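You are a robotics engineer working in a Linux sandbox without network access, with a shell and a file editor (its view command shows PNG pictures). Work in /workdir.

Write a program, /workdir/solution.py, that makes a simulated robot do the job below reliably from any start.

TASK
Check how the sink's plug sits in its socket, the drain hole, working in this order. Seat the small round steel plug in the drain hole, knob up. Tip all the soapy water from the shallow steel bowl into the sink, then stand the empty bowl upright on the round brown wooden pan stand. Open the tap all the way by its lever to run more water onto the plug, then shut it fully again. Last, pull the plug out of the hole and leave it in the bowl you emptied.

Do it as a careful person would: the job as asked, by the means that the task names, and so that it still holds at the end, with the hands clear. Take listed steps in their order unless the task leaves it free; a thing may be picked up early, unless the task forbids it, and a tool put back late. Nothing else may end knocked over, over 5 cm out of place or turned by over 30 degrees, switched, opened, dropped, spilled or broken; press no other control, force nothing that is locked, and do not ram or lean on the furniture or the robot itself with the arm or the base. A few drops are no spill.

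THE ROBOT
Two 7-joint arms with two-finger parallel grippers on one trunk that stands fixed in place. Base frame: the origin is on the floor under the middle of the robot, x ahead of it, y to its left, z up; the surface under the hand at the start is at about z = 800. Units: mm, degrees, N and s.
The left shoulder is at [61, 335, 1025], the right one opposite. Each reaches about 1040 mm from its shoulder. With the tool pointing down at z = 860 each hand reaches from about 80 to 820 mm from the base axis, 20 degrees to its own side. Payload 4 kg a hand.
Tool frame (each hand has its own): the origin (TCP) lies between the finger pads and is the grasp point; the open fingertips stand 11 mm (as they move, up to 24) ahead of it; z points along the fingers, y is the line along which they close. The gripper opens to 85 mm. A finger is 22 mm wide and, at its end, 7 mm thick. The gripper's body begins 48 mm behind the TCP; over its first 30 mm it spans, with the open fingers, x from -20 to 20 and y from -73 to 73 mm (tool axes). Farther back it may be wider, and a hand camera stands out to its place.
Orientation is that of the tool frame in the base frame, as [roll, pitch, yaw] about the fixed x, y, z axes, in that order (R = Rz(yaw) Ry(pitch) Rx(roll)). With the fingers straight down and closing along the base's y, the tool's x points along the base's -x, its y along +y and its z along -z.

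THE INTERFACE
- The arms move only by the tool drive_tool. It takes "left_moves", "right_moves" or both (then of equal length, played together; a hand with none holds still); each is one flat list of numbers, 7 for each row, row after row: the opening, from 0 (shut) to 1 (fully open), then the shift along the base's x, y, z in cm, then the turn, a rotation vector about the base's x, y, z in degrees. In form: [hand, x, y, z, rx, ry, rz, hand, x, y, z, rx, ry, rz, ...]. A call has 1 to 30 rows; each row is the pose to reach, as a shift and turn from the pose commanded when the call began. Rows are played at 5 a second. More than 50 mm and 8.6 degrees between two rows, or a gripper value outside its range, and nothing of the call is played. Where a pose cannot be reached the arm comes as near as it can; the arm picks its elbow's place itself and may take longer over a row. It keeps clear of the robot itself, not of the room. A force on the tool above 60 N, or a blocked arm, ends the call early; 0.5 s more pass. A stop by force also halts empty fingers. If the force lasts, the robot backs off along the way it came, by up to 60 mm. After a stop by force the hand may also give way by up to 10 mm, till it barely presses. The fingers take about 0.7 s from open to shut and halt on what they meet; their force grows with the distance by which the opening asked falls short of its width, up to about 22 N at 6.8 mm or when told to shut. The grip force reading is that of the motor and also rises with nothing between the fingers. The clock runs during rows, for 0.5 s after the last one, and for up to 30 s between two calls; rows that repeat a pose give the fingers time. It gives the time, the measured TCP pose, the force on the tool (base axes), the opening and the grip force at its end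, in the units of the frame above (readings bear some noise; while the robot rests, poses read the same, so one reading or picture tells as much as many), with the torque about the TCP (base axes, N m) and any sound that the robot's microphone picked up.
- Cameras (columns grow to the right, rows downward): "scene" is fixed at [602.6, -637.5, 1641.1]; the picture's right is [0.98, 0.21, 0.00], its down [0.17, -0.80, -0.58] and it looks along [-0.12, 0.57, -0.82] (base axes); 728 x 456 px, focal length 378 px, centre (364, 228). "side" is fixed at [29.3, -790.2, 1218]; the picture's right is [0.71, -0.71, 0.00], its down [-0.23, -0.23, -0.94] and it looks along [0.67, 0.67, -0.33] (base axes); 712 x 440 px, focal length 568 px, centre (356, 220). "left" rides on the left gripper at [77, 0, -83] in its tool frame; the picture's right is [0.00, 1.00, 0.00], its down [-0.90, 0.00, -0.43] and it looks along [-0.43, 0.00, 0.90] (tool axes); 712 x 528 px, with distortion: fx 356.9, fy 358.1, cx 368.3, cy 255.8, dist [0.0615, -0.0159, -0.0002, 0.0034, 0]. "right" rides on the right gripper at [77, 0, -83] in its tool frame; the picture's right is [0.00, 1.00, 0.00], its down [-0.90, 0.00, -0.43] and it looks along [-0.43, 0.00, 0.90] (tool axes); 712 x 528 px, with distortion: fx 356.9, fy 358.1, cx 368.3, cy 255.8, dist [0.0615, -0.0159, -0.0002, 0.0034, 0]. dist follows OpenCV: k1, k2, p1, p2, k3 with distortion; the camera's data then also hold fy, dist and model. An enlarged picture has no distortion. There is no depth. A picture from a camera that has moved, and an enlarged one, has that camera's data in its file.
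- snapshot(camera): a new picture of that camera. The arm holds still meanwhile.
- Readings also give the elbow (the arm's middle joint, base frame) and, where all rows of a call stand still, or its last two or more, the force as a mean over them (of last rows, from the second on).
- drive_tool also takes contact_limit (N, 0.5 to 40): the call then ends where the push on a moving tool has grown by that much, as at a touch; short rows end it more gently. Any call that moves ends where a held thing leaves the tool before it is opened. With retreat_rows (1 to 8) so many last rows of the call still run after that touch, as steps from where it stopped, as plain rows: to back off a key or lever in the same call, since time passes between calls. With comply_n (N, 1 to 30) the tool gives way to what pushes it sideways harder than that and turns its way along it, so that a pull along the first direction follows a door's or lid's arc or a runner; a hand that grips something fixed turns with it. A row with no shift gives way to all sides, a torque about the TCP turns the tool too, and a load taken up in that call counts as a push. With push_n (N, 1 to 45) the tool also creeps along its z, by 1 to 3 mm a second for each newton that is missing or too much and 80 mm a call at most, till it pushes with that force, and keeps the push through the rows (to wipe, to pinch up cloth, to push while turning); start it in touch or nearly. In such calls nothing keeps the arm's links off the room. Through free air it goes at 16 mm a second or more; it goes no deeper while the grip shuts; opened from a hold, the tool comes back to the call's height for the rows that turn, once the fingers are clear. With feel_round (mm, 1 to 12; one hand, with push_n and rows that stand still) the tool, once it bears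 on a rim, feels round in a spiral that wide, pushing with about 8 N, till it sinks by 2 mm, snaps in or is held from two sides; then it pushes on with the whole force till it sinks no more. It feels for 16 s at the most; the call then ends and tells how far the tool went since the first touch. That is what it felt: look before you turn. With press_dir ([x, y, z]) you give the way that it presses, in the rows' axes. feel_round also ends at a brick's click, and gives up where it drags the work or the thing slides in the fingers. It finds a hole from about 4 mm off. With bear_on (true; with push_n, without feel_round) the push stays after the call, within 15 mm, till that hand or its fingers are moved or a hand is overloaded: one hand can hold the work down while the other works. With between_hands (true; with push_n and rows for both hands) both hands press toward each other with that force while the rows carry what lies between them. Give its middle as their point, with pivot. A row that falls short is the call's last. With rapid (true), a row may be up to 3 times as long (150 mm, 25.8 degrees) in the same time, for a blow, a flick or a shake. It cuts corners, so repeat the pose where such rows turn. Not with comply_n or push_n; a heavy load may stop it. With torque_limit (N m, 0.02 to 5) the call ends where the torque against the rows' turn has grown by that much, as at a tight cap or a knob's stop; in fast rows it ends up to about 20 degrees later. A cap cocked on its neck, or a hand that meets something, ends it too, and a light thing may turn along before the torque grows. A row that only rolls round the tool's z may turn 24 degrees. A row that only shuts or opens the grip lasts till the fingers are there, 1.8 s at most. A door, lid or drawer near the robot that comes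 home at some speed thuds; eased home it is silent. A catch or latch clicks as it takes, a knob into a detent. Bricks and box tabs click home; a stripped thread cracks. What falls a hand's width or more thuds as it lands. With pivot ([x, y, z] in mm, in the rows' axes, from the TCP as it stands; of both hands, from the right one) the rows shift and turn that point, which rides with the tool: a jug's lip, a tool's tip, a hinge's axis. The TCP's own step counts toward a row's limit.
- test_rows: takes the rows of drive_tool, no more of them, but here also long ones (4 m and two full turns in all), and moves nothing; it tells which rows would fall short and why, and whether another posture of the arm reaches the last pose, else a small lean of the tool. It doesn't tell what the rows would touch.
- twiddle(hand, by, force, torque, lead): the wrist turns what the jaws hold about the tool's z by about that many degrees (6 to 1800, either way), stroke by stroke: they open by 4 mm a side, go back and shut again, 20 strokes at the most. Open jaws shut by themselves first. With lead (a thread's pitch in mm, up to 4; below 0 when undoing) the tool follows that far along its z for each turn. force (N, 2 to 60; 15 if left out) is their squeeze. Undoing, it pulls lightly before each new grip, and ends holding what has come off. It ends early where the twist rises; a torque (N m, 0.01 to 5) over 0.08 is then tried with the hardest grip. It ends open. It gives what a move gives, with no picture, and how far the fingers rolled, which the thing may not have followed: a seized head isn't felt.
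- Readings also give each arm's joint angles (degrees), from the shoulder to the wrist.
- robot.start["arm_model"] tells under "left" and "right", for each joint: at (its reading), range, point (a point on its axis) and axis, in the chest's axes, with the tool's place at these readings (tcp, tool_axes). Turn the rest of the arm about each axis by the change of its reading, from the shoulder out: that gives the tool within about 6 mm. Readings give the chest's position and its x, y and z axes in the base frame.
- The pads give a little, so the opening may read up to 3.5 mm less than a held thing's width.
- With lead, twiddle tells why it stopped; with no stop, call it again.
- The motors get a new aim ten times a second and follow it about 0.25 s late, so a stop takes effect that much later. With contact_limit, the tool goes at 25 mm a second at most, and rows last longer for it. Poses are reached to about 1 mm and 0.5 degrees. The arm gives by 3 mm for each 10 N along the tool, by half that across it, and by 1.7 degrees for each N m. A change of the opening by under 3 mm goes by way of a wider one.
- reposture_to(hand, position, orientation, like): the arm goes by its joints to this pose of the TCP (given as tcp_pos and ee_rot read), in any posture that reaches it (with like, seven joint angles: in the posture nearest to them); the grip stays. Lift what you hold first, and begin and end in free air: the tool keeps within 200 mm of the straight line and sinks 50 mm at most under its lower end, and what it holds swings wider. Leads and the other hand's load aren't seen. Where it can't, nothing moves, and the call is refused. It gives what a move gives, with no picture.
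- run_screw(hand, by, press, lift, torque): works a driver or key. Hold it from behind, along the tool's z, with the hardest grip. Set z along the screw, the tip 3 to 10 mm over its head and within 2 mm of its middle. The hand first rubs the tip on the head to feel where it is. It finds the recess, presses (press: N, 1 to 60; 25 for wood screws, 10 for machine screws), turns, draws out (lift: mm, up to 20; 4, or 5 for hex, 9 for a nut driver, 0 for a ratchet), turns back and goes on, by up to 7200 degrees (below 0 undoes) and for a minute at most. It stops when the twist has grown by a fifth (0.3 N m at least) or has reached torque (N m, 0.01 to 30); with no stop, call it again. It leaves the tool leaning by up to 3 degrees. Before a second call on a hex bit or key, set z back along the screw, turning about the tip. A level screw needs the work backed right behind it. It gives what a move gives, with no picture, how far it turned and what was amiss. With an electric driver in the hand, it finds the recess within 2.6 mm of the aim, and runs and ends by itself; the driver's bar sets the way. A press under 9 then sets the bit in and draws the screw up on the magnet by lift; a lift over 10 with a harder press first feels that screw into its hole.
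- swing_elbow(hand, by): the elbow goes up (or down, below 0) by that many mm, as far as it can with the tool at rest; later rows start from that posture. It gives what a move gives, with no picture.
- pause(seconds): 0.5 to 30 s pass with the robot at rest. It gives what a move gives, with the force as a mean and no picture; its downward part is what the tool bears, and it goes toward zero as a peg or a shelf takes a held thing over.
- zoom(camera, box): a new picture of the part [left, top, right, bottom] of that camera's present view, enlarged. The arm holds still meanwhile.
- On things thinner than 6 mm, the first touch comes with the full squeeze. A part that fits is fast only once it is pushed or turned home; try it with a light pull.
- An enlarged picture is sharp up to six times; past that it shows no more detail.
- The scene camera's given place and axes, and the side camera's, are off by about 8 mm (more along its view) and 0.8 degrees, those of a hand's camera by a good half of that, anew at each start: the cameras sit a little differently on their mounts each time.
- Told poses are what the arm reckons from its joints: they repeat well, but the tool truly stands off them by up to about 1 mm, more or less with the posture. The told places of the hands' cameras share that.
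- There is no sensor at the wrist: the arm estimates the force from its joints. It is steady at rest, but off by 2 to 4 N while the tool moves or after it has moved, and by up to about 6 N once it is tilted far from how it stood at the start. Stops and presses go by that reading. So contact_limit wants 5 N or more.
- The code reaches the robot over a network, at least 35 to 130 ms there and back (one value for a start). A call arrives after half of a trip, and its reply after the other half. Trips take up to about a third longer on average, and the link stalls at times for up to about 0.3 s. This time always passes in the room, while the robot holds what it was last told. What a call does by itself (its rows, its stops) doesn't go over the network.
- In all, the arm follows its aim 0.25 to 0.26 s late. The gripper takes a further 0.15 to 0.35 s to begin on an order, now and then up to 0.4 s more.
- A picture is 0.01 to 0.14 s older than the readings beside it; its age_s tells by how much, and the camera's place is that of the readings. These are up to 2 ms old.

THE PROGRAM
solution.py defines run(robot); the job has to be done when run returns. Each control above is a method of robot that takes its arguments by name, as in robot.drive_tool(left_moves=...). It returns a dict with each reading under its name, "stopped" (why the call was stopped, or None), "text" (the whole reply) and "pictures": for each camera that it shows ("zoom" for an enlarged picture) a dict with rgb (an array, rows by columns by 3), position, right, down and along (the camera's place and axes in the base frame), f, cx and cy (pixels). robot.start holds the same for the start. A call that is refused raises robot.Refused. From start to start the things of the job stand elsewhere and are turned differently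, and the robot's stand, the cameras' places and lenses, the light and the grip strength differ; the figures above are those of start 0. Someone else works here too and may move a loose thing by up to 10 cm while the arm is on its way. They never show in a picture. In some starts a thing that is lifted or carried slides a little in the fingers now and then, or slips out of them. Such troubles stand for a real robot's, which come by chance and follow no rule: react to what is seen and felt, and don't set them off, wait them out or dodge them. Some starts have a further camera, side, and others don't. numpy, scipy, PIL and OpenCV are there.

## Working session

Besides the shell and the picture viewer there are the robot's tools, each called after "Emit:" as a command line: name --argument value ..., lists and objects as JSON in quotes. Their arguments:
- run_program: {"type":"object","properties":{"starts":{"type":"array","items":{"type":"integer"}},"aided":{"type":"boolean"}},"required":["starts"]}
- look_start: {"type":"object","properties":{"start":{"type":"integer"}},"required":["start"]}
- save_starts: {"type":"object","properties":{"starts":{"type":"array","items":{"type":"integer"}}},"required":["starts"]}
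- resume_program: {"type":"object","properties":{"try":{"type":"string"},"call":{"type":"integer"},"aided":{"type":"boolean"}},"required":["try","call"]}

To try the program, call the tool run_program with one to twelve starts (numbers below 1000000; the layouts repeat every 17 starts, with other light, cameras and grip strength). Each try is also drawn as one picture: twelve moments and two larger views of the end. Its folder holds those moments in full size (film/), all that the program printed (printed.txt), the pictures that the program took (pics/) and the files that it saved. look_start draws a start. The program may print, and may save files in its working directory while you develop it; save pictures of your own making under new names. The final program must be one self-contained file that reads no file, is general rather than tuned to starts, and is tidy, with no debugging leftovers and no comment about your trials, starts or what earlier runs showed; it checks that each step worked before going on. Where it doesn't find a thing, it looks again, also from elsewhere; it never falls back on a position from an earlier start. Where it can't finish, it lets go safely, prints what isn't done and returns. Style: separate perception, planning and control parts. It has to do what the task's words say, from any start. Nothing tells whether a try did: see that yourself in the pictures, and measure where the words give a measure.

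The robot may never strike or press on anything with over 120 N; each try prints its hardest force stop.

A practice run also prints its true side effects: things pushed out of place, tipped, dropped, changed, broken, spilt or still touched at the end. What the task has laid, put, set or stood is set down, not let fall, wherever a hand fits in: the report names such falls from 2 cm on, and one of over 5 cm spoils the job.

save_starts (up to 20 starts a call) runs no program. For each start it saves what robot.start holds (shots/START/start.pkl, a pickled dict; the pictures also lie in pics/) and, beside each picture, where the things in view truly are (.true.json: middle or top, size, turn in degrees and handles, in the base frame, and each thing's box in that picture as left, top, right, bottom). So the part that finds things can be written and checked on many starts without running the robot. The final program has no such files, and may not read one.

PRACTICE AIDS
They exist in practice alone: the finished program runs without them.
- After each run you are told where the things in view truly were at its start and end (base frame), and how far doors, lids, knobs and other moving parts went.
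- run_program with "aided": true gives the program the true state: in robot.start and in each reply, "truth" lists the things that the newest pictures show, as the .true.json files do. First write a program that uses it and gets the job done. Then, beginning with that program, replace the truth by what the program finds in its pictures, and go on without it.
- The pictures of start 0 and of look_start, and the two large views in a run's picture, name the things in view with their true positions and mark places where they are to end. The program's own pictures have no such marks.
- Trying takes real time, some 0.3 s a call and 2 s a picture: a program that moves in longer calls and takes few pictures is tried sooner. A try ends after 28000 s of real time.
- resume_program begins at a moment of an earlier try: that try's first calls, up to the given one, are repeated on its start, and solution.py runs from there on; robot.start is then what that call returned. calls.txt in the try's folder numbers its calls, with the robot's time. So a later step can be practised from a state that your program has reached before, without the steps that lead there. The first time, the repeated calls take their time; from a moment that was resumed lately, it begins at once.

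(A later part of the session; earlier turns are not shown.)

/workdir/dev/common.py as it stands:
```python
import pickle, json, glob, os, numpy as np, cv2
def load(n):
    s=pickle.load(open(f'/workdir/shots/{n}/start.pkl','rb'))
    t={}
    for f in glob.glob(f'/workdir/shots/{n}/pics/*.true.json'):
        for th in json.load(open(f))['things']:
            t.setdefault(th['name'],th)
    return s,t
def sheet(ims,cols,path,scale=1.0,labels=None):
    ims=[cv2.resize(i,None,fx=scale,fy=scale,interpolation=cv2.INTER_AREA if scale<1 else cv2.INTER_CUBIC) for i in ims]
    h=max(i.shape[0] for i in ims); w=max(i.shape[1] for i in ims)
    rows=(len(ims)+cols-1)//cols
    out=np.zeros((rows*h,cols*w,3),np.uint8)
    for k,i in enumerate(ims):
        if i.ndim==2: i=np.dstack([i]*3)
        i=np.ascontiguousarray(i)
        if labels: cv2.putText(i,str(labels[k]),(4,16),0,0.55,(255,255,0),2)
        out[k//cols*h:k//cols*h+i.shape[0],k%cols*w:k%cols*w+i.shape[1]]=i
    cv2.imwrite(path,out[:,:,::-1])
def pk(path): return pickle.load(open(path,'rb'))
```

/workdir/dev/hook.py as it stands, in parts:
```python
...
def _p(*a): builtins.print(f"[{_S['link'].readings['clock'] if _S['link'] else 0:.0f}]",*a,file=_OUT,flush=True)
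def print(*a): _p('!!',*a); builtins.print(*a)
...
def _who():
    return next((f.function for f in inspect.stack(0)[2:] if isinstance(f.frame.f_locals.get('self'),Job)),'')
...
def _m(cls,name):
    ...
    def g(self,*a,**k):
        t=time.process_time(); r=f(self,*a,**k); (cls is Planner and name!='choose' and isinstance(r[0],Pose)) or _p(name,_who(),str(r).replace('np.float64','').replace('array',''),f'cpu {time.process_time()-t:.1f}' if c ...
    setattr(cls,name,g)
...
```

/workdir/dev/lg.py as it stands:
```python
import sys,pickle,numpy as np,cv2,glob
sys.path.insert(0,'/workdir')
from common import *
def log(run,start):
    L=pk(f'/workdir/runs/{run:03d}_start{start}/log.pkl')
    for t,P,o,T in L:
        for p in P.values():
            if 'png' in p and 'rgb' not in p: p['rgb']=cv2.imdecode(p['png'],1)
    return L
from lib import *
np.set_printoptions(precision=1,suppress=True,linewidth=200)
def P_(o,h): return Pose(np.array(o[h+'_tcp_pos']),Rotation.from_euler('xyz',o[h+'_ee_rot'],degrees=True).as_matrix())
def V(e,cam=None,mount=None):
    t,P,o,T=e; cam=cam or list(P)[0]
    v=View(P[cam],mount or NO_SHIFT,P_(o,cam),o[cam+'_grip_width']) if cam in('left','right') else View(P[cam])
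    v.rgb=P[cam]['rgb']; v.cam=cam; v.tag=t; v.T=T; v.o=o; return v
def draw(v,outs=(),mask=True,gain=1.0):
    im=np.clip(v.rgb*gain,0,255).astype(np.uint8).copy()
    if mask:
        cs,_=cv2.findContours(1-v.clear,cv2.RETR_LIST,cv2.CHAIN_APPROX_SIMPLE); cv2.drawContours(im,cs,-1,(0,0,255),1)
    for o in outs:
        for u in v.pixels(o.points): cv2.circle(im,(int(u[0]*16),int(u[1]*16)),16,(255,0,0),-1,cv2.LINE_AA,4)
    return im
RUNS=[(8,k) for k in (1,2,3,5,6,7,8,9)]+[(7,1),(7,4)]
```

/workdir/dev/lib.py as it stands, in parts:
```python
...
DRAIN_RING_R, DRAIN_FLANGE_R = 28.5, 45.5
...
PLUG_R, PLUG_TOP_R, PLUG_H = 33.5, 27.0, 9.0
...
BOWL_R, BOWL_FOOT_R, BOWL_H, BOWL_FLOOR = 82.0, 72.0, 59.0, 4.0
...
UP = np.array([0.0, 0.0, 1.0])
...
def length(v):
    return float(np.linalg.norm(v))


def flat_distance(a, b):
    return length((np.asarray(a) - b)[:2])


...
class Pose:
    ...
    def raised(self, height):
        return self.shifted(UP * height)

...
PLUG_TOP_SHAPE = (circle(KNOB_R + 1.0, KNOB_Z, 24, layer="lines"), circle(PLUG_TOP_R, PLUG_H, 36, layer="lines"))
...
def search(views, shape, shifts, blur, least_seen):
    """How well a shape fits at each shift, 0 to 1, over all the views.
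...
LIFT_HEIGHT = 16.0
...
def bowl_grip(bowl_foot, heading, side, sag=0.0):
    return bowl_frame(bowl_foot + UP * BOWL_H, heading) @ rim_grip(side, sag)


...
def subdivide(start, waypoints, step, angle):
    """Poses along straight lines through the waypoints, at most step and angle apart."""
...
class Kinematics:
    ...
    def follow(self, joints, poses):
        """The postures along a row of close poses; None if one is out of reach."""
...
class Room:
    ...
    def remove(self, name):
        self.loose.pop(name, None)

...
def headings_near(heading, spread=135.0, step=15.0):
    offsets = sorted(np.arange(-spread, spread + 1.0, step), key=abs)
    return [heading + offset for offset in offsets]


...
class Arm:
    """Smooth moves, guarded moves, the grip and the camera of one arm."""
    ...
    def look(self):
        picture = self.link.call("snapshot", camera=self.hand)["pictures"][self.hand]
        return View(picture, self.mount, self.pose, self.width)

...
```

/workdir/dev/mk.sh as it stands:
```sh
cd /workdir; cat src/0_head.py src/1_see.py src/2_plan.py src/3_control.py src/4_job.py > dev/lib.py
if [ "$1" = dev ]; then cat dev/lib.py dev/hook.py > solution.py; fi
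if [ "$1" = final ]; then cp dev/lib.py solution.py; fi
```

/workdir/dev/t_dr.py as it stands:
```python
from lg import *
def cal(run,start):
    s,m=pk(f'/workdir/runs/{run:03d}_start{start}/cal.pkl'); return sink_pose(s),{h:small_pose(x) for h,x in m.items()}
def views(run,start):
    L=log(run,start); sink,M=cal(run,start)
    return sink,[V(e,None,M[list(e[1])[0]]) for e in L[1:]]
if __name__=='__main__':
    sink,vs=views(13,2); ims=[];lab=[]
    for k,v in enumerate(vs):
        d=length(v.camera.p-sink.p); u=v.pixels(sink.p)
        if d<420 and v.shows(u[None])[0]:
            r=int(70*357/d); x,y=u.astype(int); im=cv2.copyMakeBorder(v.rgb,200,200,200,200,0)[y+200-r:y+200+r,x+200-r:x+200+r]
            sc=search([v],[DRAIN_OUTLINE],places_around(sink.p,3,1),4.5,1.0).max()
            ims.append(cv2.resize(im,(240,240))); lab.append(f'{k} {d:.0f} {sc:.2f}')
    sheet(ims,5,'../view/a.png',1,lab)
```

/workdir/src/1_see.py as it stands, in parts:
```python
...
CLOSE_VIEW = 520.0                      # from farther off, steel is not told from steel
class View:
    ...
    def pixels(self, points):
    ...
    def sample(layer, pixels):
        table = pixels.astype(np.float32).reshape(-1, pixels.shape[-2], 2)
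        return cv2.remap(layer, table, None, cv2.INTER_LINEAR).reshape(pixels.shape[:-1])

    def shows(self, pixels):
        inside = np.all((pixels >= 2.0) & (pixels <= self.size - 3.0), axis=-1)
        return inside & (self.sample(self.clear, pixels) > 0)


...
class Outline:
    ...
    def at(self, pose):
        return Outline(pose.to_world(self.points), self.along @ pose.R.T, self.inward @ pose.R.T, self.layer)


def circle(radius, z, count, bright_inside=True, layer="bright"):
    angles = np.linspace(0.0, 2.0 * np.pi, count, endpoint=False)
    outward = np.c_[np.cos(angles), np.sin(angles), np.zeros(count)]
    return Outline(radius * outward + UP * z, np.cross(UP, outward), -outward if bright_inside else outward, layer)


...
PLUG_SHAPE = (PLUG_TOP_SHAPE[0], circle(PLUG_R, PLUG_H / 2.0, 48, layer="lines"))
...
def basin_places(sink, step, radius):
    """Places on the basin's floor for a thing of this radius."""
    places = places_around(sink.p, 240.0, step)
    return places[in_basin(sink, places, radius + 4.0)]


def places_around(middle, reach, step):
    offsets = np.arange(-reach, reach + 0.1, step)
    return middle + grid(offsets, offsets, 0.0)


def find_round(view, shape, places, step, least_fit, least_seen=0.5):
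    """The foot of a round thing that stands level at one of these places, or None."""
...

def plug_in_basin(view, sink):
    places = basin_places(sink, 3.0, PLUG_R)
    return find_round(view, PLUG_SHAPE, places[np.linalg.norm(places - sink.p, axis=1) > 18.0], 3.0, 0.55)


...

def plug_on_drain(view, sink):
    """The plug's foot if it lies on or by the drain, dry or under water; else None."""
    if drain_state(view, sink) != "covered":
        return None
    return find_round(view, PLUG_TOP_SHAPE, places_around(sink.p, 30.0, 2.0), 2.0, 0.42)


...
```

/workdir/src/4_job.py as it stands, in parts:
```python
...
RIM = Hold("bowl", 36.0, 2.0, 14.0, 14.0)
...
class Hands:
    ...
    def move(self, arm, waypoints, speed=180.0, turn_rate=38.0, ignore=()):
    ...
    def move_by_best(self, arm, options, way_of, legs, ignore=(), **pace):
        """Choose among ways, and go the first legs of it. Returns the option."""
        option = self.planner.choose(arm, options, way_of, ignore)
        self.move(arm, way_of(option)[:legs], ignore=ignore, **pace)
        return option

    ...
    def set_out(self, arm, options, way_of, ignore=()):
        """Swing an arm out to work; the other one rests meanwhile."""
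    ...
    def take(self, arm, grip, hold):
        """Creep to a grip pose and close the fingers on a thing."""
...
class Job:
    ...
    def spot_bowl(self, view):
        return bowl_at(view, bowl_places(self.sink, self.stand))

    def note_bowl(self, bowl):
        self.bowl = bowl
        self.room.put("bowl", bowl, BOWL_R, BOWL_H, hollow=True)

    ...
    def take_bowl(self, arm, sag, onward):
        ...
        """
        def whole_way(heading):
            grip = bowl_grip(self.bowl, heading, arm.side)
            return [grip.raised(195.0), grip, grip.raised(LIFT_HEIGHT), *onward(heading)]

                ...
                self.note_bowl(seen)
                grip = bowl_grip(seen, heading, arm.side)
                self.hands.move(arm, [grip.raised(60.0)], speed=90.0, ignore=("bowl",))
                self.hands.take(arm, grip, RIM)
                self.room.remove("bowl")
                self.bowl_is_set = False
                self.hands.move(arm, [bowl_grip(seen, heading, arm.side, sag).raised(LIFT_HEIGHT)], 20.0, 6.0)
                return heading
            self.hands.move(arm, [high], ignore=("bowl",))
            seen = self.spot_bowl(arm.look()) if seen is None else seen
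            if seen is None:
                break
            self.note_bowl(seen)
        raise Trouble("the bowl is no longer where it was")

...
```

```bash
cd /workdir; cat >> dev/hook.py <<'E'
_swing=Arm.swing
def _sw(self,pose,joints):
    r=_swing(self,pose,joints)
    if np.abs(self.joints-joints).max()>3: _p('DEV swing',_who(),joints,self.joints)
    return r
Arm.swing=_sw
_glide=Arm.glide
def _gl(self,waypoints,*a):
    q0=self.joints; Q=self.model.follow(q0,subdivide(self.pose,waypoints,15.,3.5)); r=_glide(self,waypoints,*a)
    if Q is not None and not r and np.abs(self.joints-Q[-1]).max()>4: _p('DEV glide',_who(),q0,Q[-1],self.joints)
    return r
Arm.glide=_gl
E
python - <<'E'
s=open('/workdir/src/4_job.py').read()
old=s[s.index("        def whole_way(heading):"):s.index("            self.hands.move(arm, [high], ignore=")]
new='''        def whole_way(heading, height=195.0):
            grip = bowl_grip(self.bowl, heading, arm.side)
            return [grip.raised(height), grip, grip.raised(LIFT_HEIGHT), *onward(heading)]

        arm.opening = RIM.opening
        for _ in range(4):
            first = -arm.side * (20.0 if self.bowl_is_empty else 75.0)
            heading = self.hands.set_out(arm, headings_near(first, 165.0), whole_way, ignore=("bowl",))
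            planned, high = self.bowl, arm.pose
            self.hands.move(arm, [bowl_grip(planned, heading, arm.side).raised(100.0)])
            seen = self.spot_bowl(arm.look())
            if seen is not None and length(seen - planned) < 15.0:
                self.note_bowl(seen)
                heading = self.hands.move_by_best(arm, headings_near(heading, 45.0), lambda h: whole_way(h, 60.0), 1,
                                                  ignore=("bowl",), speed=90.0)
                self.hands.take(arm, bowl_grip(seen, heading, arm.side), RIM)
                self.room.remove("bowl")
                self.bowl_is_set = False
                self.hands.move(arm, [bowl_grip(seen, heading, arm.side, sag).raised(LIFT_HEIGHT)], 20.0, 6.0)
                return heading
'''
s=s.replace(old,new)
open('/workdir/src/4_job.py','w').write(s)

s=open('/workdir/src/1_see.py').read()
old=s[s.index("def plug_in_basin"):s.index("def plug_on_drain")]
new='''def bare_ring(view, sink):
    """The points of the drain's black ring that show, and their share; None if the drain is hidden."""
    ring, floor = (circle(radius, 0.0, 36).at(sink).points for radius in (DRAIN_RING_R - 5.0, DRAIN_FLANGE_R + 10.0))
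    ring, floor = (points[view.shows(view.pixels(points))] for points in (ring, floor))
    if len(ring) < 24 or len(floor) < 12:
        return None
    dark = np.median(view.sample(view.bright, view.pixels(floor))) - view.sample(view.bright, view.pixels(ring)) > 0.68
    return ring[dark], float(dark.mean())


def drain_state(view, sink):
    """The drain is open if a good part of its black ring shows; else it is covered, or hidden from this view."""
    bare = bare_ring(view, sink)
    return "hidden" if bare is None else "open" if bare[1] > 0.3 else "covered"


def plug_in_basin(view, sink):
    """The plug's foot on the basin's floor, or None. It cannot lie where the drain's ring shows."""
    places, bare = basin_places(sink, 3.0, PLUG_R), bare_ring(view, sink)
    if bare is None:
        places = places[np.linalg.norm(places - sink.p, axis=1) > 30.0]
    else:
        places = places[np.sum(np.linalg.norm(places[:, None] - bare[0], axis=2) < PLUG_R - 4.0, axis=1) < 4]
    return find_round(view, PLUG_SHAPE, places, 3.0, 0.55)


def plug_in_bowl(view, bowl):
    return find_round(view, PLUG_SHAPE, places_around(bowl + UP * BOWL_FLOOR, 39.0, 3.0), 3.0, 0.48)


'''
s=s.replace(old,new)
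open('/workdir/src/1_see.py','w').write(s)
E
sh dev/mk.sh dev; cd dev; cat > t_pb.py <<'E'
from t_dr import *
import glob,re,os
for d in sorted(glob.glob('/workdir/runs/*/cal.pkl')):
    run,s=map(int,re.findall(r'(\d+)_start(\d+)',d)[0])
    sink,vs=views(run,s)
    out=[]
    for k,v in enumerate(vs):
        if length(v.camera.p-sink.p)<CLOSE_VIEW:
            p=plug_on_drain(v,sink); w='d'
            if p is None: p=plug_in_basin(v,sink); w='b'
            t=v.T.get('plug'); c=np.array(t['centre']) if t else None
            true_in = c is not None and c[2]<700
            if p is None and not true_in: continue
            if p is not None and c is not None and true_in and flat_distance(p,c)<5: continue
            out.append(f"{k}:{v.tag}:{w}:{drain_state(v,sink)}:{p}|{c} tilt {t.get('tilt') if t else None}")
    print(run,s,*out,sep='\n   ')
E
OMP_NUM_THREADS=1 python t_pb.py 2>&1 | grep -B1 ':' | cut -c1-160; nproc
```

```text
   11
   20:look_into_basin:b:open:None|[530. -24. 643.] tilt 0
--
   9
Traceback (most recent call last):
--
  File "/workdir/dev/t_dr.py", line 6, in views
    return sink,[V(e,None,M[list(e[1])[0]]) for e in L[1:]]
                          ~^^^^^^^^^^^^^^^
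KeyError: 'scene'
2
```

```bash
cd /workdir/dev; sed -i "s/return sink,\[V(e,None,M\[list(e\[1\])\[0\]\]) for e in L\[1:\]\]/return sink,[V(e,None,M[list(e[1])[0]]) for e in L[1:] if list(e[1])[0] in M]/" t_dr.py; sed -i "s/print(run,s,\*out,sep='\\\\n   ')/out and print(run,s,*out,sep='\\\\n   ')/" t_pb.py; OMP_NUM_THREADS=1 python t_pb.py 2>&1 | cut -c1-160
```

```text
16
   11
   20:look_into_basin:b:open:None|[530. -24. 643.] tilt 0
19
   12
   7::b:open:None|[535. 157. 643.] tilt 180
   10:basin_views:b:open:None|[535. 157. 643.] tilt 180
   11:close_views:b:open:None|[535. 157. 643.] tilt 180
   12:close_views:b:open:None|[535. 157. 643.] tilt 180
   13:close_views:b:open:None|[535. 157. 643.] tilt 180
   14:close_views:b:open:None|[535. 157. 643.] tilt 180
19
   6
   7::b:open:None|[ 580. -155.  643.] tilt 0
   13::b:open:None|[543. 121. 643.] tilt 0
   25::b:open:None|[566.  88. 643.] tilt 0
   31::b:open:None|[625.  73. 647.] tilt 139
   34:basin_views:b:open:None|[625.  73. 647.] tilt 139
   35:close_views:b:open:None|[625.  73. 647.] tilt 139
   36:close_views:b:open:None|[625.  73. 647.] tilt 139
   37:close_views:b:open:None|[625.  73. 647.] tilt 139
   38:close_views:b:open:None|[625.  73. 647.] tilt 139
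20
   30
   19:basin_views:d:covered:[619.8   2.9 631.6]|[624.   0. 643.] tilt 0
```

```bash
cd /workdir/dev; cat > t.py <<'E'
from t_dr import *
ims=[];lab=[]
for run,s,ks in ((16,11,[20]),(19,6,[7,13,25,34]),(19,12,[10])):
    sink,vs=views(run,s)
    for k in ks:
        v=vs[k]; c=np.array(v.T['plug']['centre']); c[2]=sink.p[2]
        ims.append(draw(v,[o.at(Pose(c,np.eye(3))) for o in PLUG_SHAPE[1:]])); lab.append(f'{run} {s} {k}')
sheet(ims,3,'../view/a.png',0.7,lab)
E
python t.py
```

```text
(no output)
```

View /workdir/view/a.png

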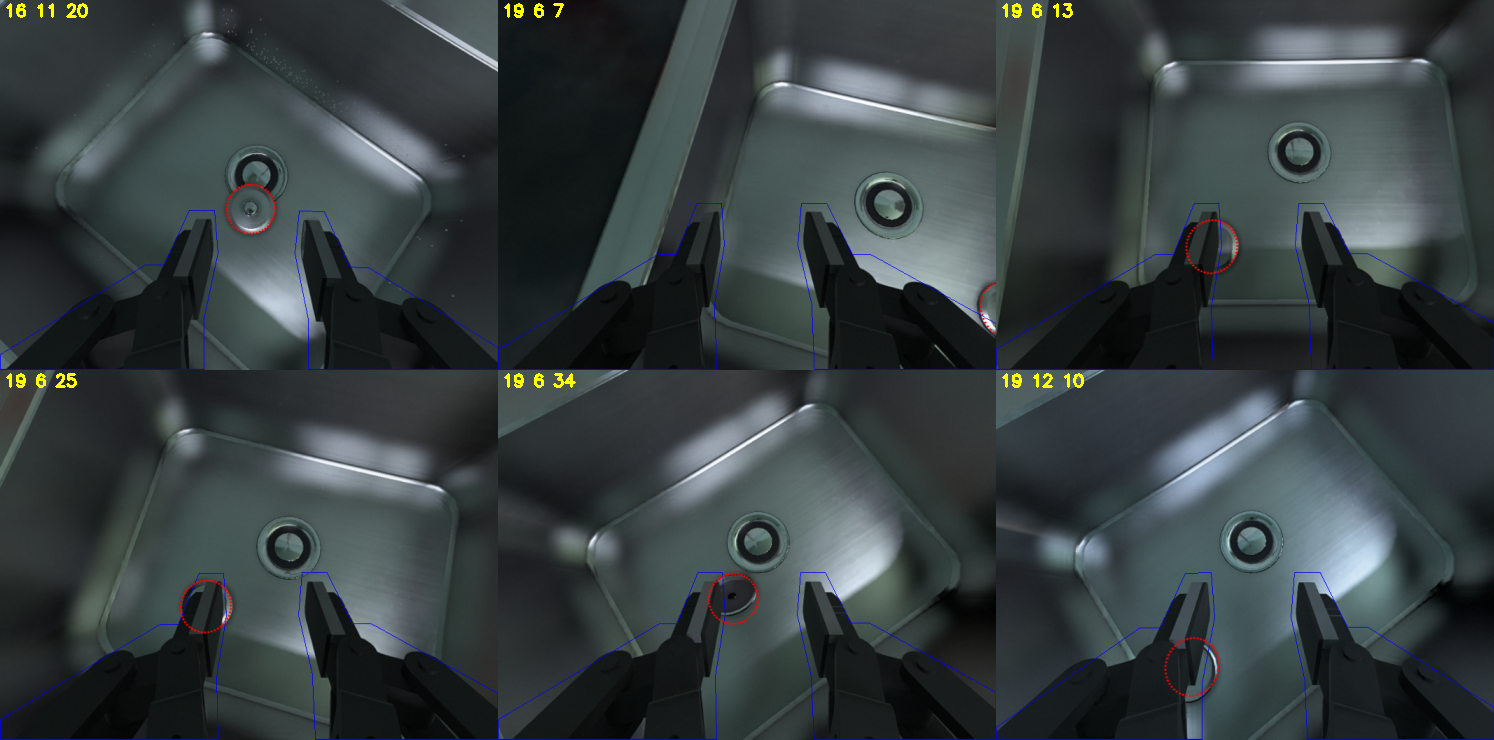

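```bash
cd /workdir/dev; cat > t.py <<'E'
from t_dr import *
sink,vs=views(16,11); v=vs[20]; c=np.array(v.T['plug']['centre']); c[2]=sink.p[2]
b=bare_ring(v,sink); print(b[1],np.sort(np.linalg.norm(b[0]-c,axis=1)))
near=places_around(c,4.5,.45)
for sh in (PLUG_SHAPE,PLUG_SHAPE[:1],PLUG_SHAPE[1:],PLUG_TOP_SHAPE):
    f=search([v],sh,near,1.35,.5); print(f.max(),near[f.argmax()]-c)
P=basin_places(sink,3.,PLUG_R); f=search([v],PLUG_SHAPE,P,3.,.5); print(f.max(),P[f.argmax()]-c)
# statistics of true and false scores
import glob,re
T=[];F=[]
for d in sorted(glob.glob('/workdir/runs/*/cal.pkl')):
    run,s=map(int,re.findall(r'(\d+)_start(\d+)',d)[0])
    sink,vs=views(run,s)
    for k,v in enumerate(vs):
        if length(v.camera.p-sink.p)<CLOSE_VIEW and v.T.get('plug'):
            c=np.array(v.T['plug']['centre'])
            places, bare = basin_places(sink, 3.0, PLUG_R), bare_ring(v, sink)
            if c[2]<700 and v.T['plug'].get('tilt',0)<5 and flat_distance(c,sink.p)>10:
                c[2]=sink.p[2]; near=places_around(c,4.5,.45); T.append((round(search([v],PLUG_SHAPE,near,1.35,.5).max(),2),run,s,k))
            elif c[2]>700:
                if bare is None: places = places[np.linalg.norm(places - sink.p, axis=1) > 30.0]
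                else: places = places[np.sum(np.linalg.norm(places[:, None] - bare[0], axis=2) < PLUG_R - 4.0, axis=1) < 4]
                p=find_round(v,PLUG_SHAPE,places,3.,0.)
                if p is not None: F.append((round(search([v],PLUG_SHAPE,places_around(p,1,.45),1.35,.5).max(),2),run,s,k,str(p-sink.p)))
print(sorted(T)); print(sorted(F)[-12:],len(F))
E
OMP_NUM_THREADS=1 python t.py | sed 's/np.float64//g'
```

```text
0.8055555555555556 [35.4 36.9 39.2 40.8 43.3 44.9 47.4 49.  51.4 53.  55.3 56.8 58.9 60.3 62.3 63.5 65.3 66.4 67.9 68.8 70.1 70.9 71.9 72.5 73.2 73.6 74.  74.2 74.4]
0.5336918992913948 [-3.1 -1.3  0. ]
0.588872799025071 [0.  1.8 0. ]
0.6383458785247534 [-4.5 -4.5  0. ]
0.5619504122892878 [-0.5  0.5  0. ]
0.6027583042291756 [-3.1 -3.2  0. ]
[((0.27), 19, 6, 7), ((0.47), 19, 6, 13), ((0.49), 19, 6, 25), ((0.53), 16, 11, 20), ((0.55), 13, 2, 27), ((0.57), 13, 2, 24), ((0.57), 19, 3, 7), ((0.57), 19, 6, 10), ((0.6), 16, 11, 25), ((0.61), 16, 11, 24), ((0.62), 13, 2, 28), ((0.62), 19, 6, 16), ((0.64), 19, 3, 13), ((0.64), 19, 3, 14), ((0.64), 19, 6, 19), ((0.64), 20, 25, 24), ((0.65), 13, 2, 25), ((0.65), 19, 3, 10), ((0.65), 19, 3, 11), ((0.65), 20, 20, 24), ((0.66), 19, 3, 12), ((0.66), 19, 6, 29), ((0.66), 20, 20, 23), ((0.67), 20, 25, 23), ((0.69), 16, 9, 10), ((0.69), 19, 6, 23), ((0.69), 19, 6, 28), ((0.7), 19, 6, 17), ((0.7), 19, 6, 22), ((0.7), 20, 30, 24), ((0.73), 16, 9, 11), ((0.73), 19, 6, 11), ((0.73), 20, 30, 23)]
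[((0.4), 19, 3, 3, '[103.1 177.2  -0. ]'), ((0.4), 20, 20, 3, '[103.5 177.4   0. ]'), ((0.4), 20, 23, 3, '[104.4 176.1   0. ]'), ((0.4), 20, 31, 3, '[103.9 177.2   0. ]'), ((0.4), 20, 33, 3, '[104.5 176.4  -0. ]'), ((0.41), 16, 9, 3, '[103.9 174.7   0. ]'), ((0.41), 20, 17, 7, '[104.9 178.2  -0. ]'), ((0.42), 19, 12, 3, '[104.1 175.1   0. ]'), ((0.42), 20, 32, 3, '[104.1 174.8   0. ]'), ((0.43), 16, 1, 3, '[103.7 175.1  -0. ]'), ((0.43), 20, 25, 3, '[104.9 175.8   0. ]'), ((0.45), 19, 6, 3, '[103.6 176.4  -0. ]')] 50
```

```bash
cd /workdir; sed -i 's/return find_round(view, PLUG_SHAPE, places, 3.0, 0.55)/return find_round(view, PLUG_SHAPE, places, 3.0, 0.5)/' src/1_see.py; sh dev/mk.sh dev; cd dev; OMP_NUM_THREADS=1 python fake.py '[15,16]' 'dict()' | tail -4; cat fake.py
```

```text
15 0 OK  t209 cpu13 carry 19/23 [0]
16 0 OK  t232 cpu14 carry 19/23 [0]
2 of 2
"""Kinematic stand-in for the robot: checks planning and job logic with perception replaced by the truth."""
import sys,time; sys.path.insert(0,'/workdir/dev')
import lib
from lib import *
from common import load
np.set_printoptions(precision=0,suppress=True,linewidth=200)
CAM=Pose(np.array([77.,0,-83]),np.array([[0,1,0],[-.9026,0,-.4305],[-.4305,0,.9026]]).T)
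class Fake:
    class Refused(Exception): pass
    def __init__(s,n,rng,slip=0.0,move=0.0,**place):
        s.start,t=load(n); s.rng=rng; s.slip=slip; s.move=move; s.drain=np.array(t['kitchen sink plug hole']['top'],float); s.sink=Pose(s.drain,np.eye(3))
        f=lambda k:np.array(t[k]['centre'][:2]+[800.]) if k in t else None
        s.at={'plug':f('plug'),'bowl':f('steel bowl of soapy water'),'stand':f('wooden pan stand'),'bottle':f('washing-up liquid')}
        if s.at['stand'] is None: s.at['stand']=np.array([s.drain[0]+150,-380,800.])
        if s.at['bottle'] is None: s.at['bottle']=np.array([s.drain[0]+130,400,800.])
        for k,v in place.items(): s.at[k]=s.drain+np.array(v,float)
        s.K={h:Kinematics(s.start,h) for h in HANDS}; s.q={h:np.array(s.start[h+'_joint angles']) for h in HANDS}; s.w={h:85. for h in HANDS}
        s.held=None; s.lever=0.; s.maxlever=0; s.water=4.; s.clock=0.; s.events=[]; s.calls=0; s.carried={'plug':0,'bowl':0}
    def pose(s,h): return s.K[h].forward(s.q[h])[0]
    def reply(s,stopped=None):
        s.calls+=1; o={'stopped':stopped,'text':'','clock':s.clock}
        for h in HANDS:
            P=s.pose(h); o|={h+'_tcp_pos':P.p,h+'_ee_rot':Rotation.from_matrix(P.R).as_euler('xyz',degrees=True),h+'_joint angles':s.q[h].copy(),h+'_grip_width':s.w[h],
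              h+'_wrist_force':[0,0,-(s.water if s.held and s.held[:2]==(h,'bowl') else 0)]}
        return o
    def support(s,name,p):
        if name=='plug' and flat_distance(p,s.at['bowl'])<45: return s.at['bowl'][2]+4
        if in_basin(s.sink,p): return 630.
        return 813. if flat_distance(p,s.at['stand'])<72 else 800.
    def drop(s,scatter=0):
        h,name,rel=s.held; s.held=None
        if name=='lever': return
        p=s.at[name]; fall=p[2]-s.support(name,p); p=p+np.r_[s.rng.normal(size=2)*scatter*fall,0]*1.0
        d=flat_distance(p,s.at['bowl'])
        if name=='plug' and 34<d<108: p=p+(p-s.at['bowl'])*[1,1,0]*((34 if d<80 else 108)/d-1)
        if in_basin(s.sink,p):
            r=40 if name=='plug' else 92; l=p-s.drain; l[0]=np.clip(l[0],-219+r,151-r); l[1]=np.clip(l[1],-229+r,229-r); p=l+s.drain
        p[2]=s.support(name,p); s.at[name]=p
        if scatter: s.events.append(f'slip {name} {fall:.0f} -> {p-s.drain}')
    def grip(s,h,w):
        P=s.pose(h)
        if s.held and s.held[0]==h:
            if w>25: s.drop(); s.w[h]=w
            return
        if w<1 and s.w[h]>25:
            if length(P.to_world(KNOB_IN_TOOL)-s.at['plug']-UP*KNOB_Z)<8: s.held=(h,'plug',P.inverse()@Pose(s.at['plug'],np.eye(3))); s.w[h]=20.5; return
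            if abs(flat_distance(P.p,s.at['bowl'])-78)<10 and 10<P.p[2]-s.at['bowl'][2]<55: s.held=(h,'bowl',P.inverse()@Pose(s.at['bowl'],np.eye(3))); s.w[h]=5.5; return
            if length(P.p-lever_grip(s.sink,30,s.lever).p)<12: s.held=(h,'lever',(P.R,s.lever)); s.w[h]=11.5; return
        s.w[h]=w
    def drive_tool(s,contact_limit=None,**kw):
        (k,rows),=kw.items(); h=k.split('_')[0]; P0=s.pose(h); last=P0
        for row in np.reshape(rows,(-1,7)):
            goal=Pose(P0.p+10*row[1:4],turn(*row[4:])@P0.R)
            if length(goal.p-last.p)>50 or length(turn_between(last.R,goal.R))>8.6: raise s.Refused('long row')
            last=goal; s.grip(h,row[0]*85); s.clock+=.2
            q=s.K[h].solve(s.q[h],goal,8)
            if q is None: s.events.append('unreachable row '+str([f.function for f in __import__('inspect').stack(0)[4:8]])+str(s.q[h])); return s.reply()
            s.q[h]=q; P=s.pose(h)
            if s.held and s.held[0]==h:
                name,rel=s.held[1:]
                if name=='lever':
                    a=rel[1]-turn_between(rel[0],P.R)[1]; s.lever=np.clip(a,0,40); s.maxlever=max(s.maxlever,s.lever)
                    if contact_limit and (a>44 or a<-2.4): return s.reply('touch')
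                    continue
                B=P@rel; s.at[name]=B.p; s.carried[name]+=.2
                if name=='bowl' and B.R[2,2]<0.1: s.water=0.
                if contact_limit and B.p[2]<s.support(name,B.p)+(0 if name=='plug' else 4): return s.reply('touch')
                if B.R[2,2]>.9 and not contact_limit and s.rng.random()<s.slip*.2 and B.p[2]>s.support(name,B.p)+8: s.drop(.25); s.w[h]=0.; return s.reply('left the tool')
        s.clock+=.5; return s.reply()
    def reposture_to(s,hand,position,orientation,like):
        q=s.K[hand].solve(np.array(like),Pose(np.array(position),Rotation.from_euler('xyz',orientation,degrees=True).as_matrix()),10)
        if q is None: raise s.Refused('unreachable')
        s.q[hand]=q; s.clock+=2
        if s.rng.random()<s.move:
            name=s.rng.choice(['plug','bowl','stand']); p=s.at[name]
            for _ in range(30):
                a=s.rng.uniform(0,6.3); n=p+s.rng.uniform(40,100)*np.array([np.cos(a),np.sin(a),0]); l=n-s.drain; R={'plug':34,'bowl':82,'stand':72,'bottle':40}
                if p[2]==800 and not (name=='stand' and flat_distance(p,s.at['bowl'])<50) and -335+R[name]<l[0]<273-R[name] and 240+R[name]*.8<abs(l[1])<487-R[name] and all(flat_distance(n,v)>R[name]+R[k] for k,v in s.at.items() if k!=name):
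                    s.at[name]=n; s.events.append(f'moved {name} {l}'); s.move=0; break
        return s.reply()
    def pause(s,seconds): s.clock+=seconds; return s.reply()
    def snapshot(s,camera):
        C=s.pose(camera)@CAM; p=dict(s.start['pictures'][camera]); p.update(position=C.p,right=C.R[:,0],down=C.R[:,1],along=C.R[:,2]); return {'pictures':{camera:p},'stopped':None}
def patch(r):
    def vis(v,name,rad,z,share=.55): return not(r.held and r.held[1]==name) and v.shows(v.pixels(circle(rad,z,24).points+r.at[name])).mean()>share
    N=lambda name:r.at[name]+np.r_[r.rng.normal(size=2)*.5,0]
    inb=lambda:in_basin(r.sink,r.at['plug']); inbowl=lambda:flat_distance(r.at['plug'],r.at['bowl'])<45
    lib.rough_sink=lambda views:r.drain.copy(); lib.survey_sink=lambda *a:(r.sink,{h:NO_SHIFT for h in HANDS})
    lib.plug_on_counter=lambda v,s,b:N('plug') if vis(v,'plug',33,5) and not inb() and not inbowl() else None
    lib.plug_in_basin=lambda v,s:N('plug') if vis(v,'plug',33,5) and inb() and length(v.camera.p-r.at['plug'])<520 else None
    lib.plug_on_drain=lambda v,s:N('plug') if vis(v,'plug',27,5) and flat_distance(r.at['plug'],r.drain)<25 else None
    lib.plug_in_bowl=lambda v,b:N('plug') if vis(v,'plug',33,5) and inbowl() else None
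    lib.drain_state=lambda v,s:'open' if flat_distance(r.at['plug'],r.drain)>25 else 'covered'
    lib.drain_middle=lambda v,s:r.drain
    lib.bowl_at=lambda v,places:N('bowl') if vis(v,'bowl',82,59,.45) and np.min(np.linalg.norm(places-r.at['bowl'],axis=1))<16 else None
    lib.stand_on_counter=lambda v,s:N('stand') if vis(v,'stand',72,6) and flat_distance(r.at['stand'],r.at['bowl'])>100 else None
    lib.stand_beside_bowl=lambda v,s,b:N('stand') if 30<flat_distance(r.at['stand'],r.at['bowl'])<160 else None
    lib.bottle_on_counter=lambda v,s:N('bottle') if vis(v,'bottle',30,0,.3) else None
    lib.stream_fit=lambda v,s:.5*(r.lever>3)
def go(n,seed=0,verbose=False,**kw):
    r=Fake(n,np.random.default_rng(seed),**kw); patch(r); lib.print=lambda *a:None if 'slipped' in a[0] or (r.events and r.events[-1][-20:]==a[0][-20:]) else r.events.append(a[0].replace('Trouble in the step ','')[:9]+'..'+a[0][-45:] if a[0][0]!='T' or 'step' in a[0] else a[0]); t=time.process_time(); lib.run(r)
    ok=flat_distance(r.at['bowl'],r.at['stand'])<25 and flat_distance(r.at['plug'],r.at['bowl'])<45 and r.water==0 and r.maxlever==40 and r.lever==0 and not r.held
    print(n,seed,'OK ' if ok else 'BAD',f"t{r.clock:.0f} cpu{time.process_time()-t:.0f} carry {r.carried['plug']:.0f}/{r.carried['bowl']:.0f}",' | '.join(e for e in r.events if e!='The job is done.') if verbose or not ok else [sum('slip ' in e for e in r.events)]+[e for e in r.events if '..' in e],flush=True); return ok
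if __name__=='__main__':
    from multiprocessing import Pool
    import functools
    def one(a): return go(a[0],a[1],**kw)
    kw=eval(sys.argv[2]) if len(sys.argv)>2 else {}
    cases=[c if isinstance(c,tuple) else (c,0) for c in eval(sys.argv[1])]
    with Pool(2) as p: res=p.map(one,cases,1)
    print(sum(res),'of',len(res))
```

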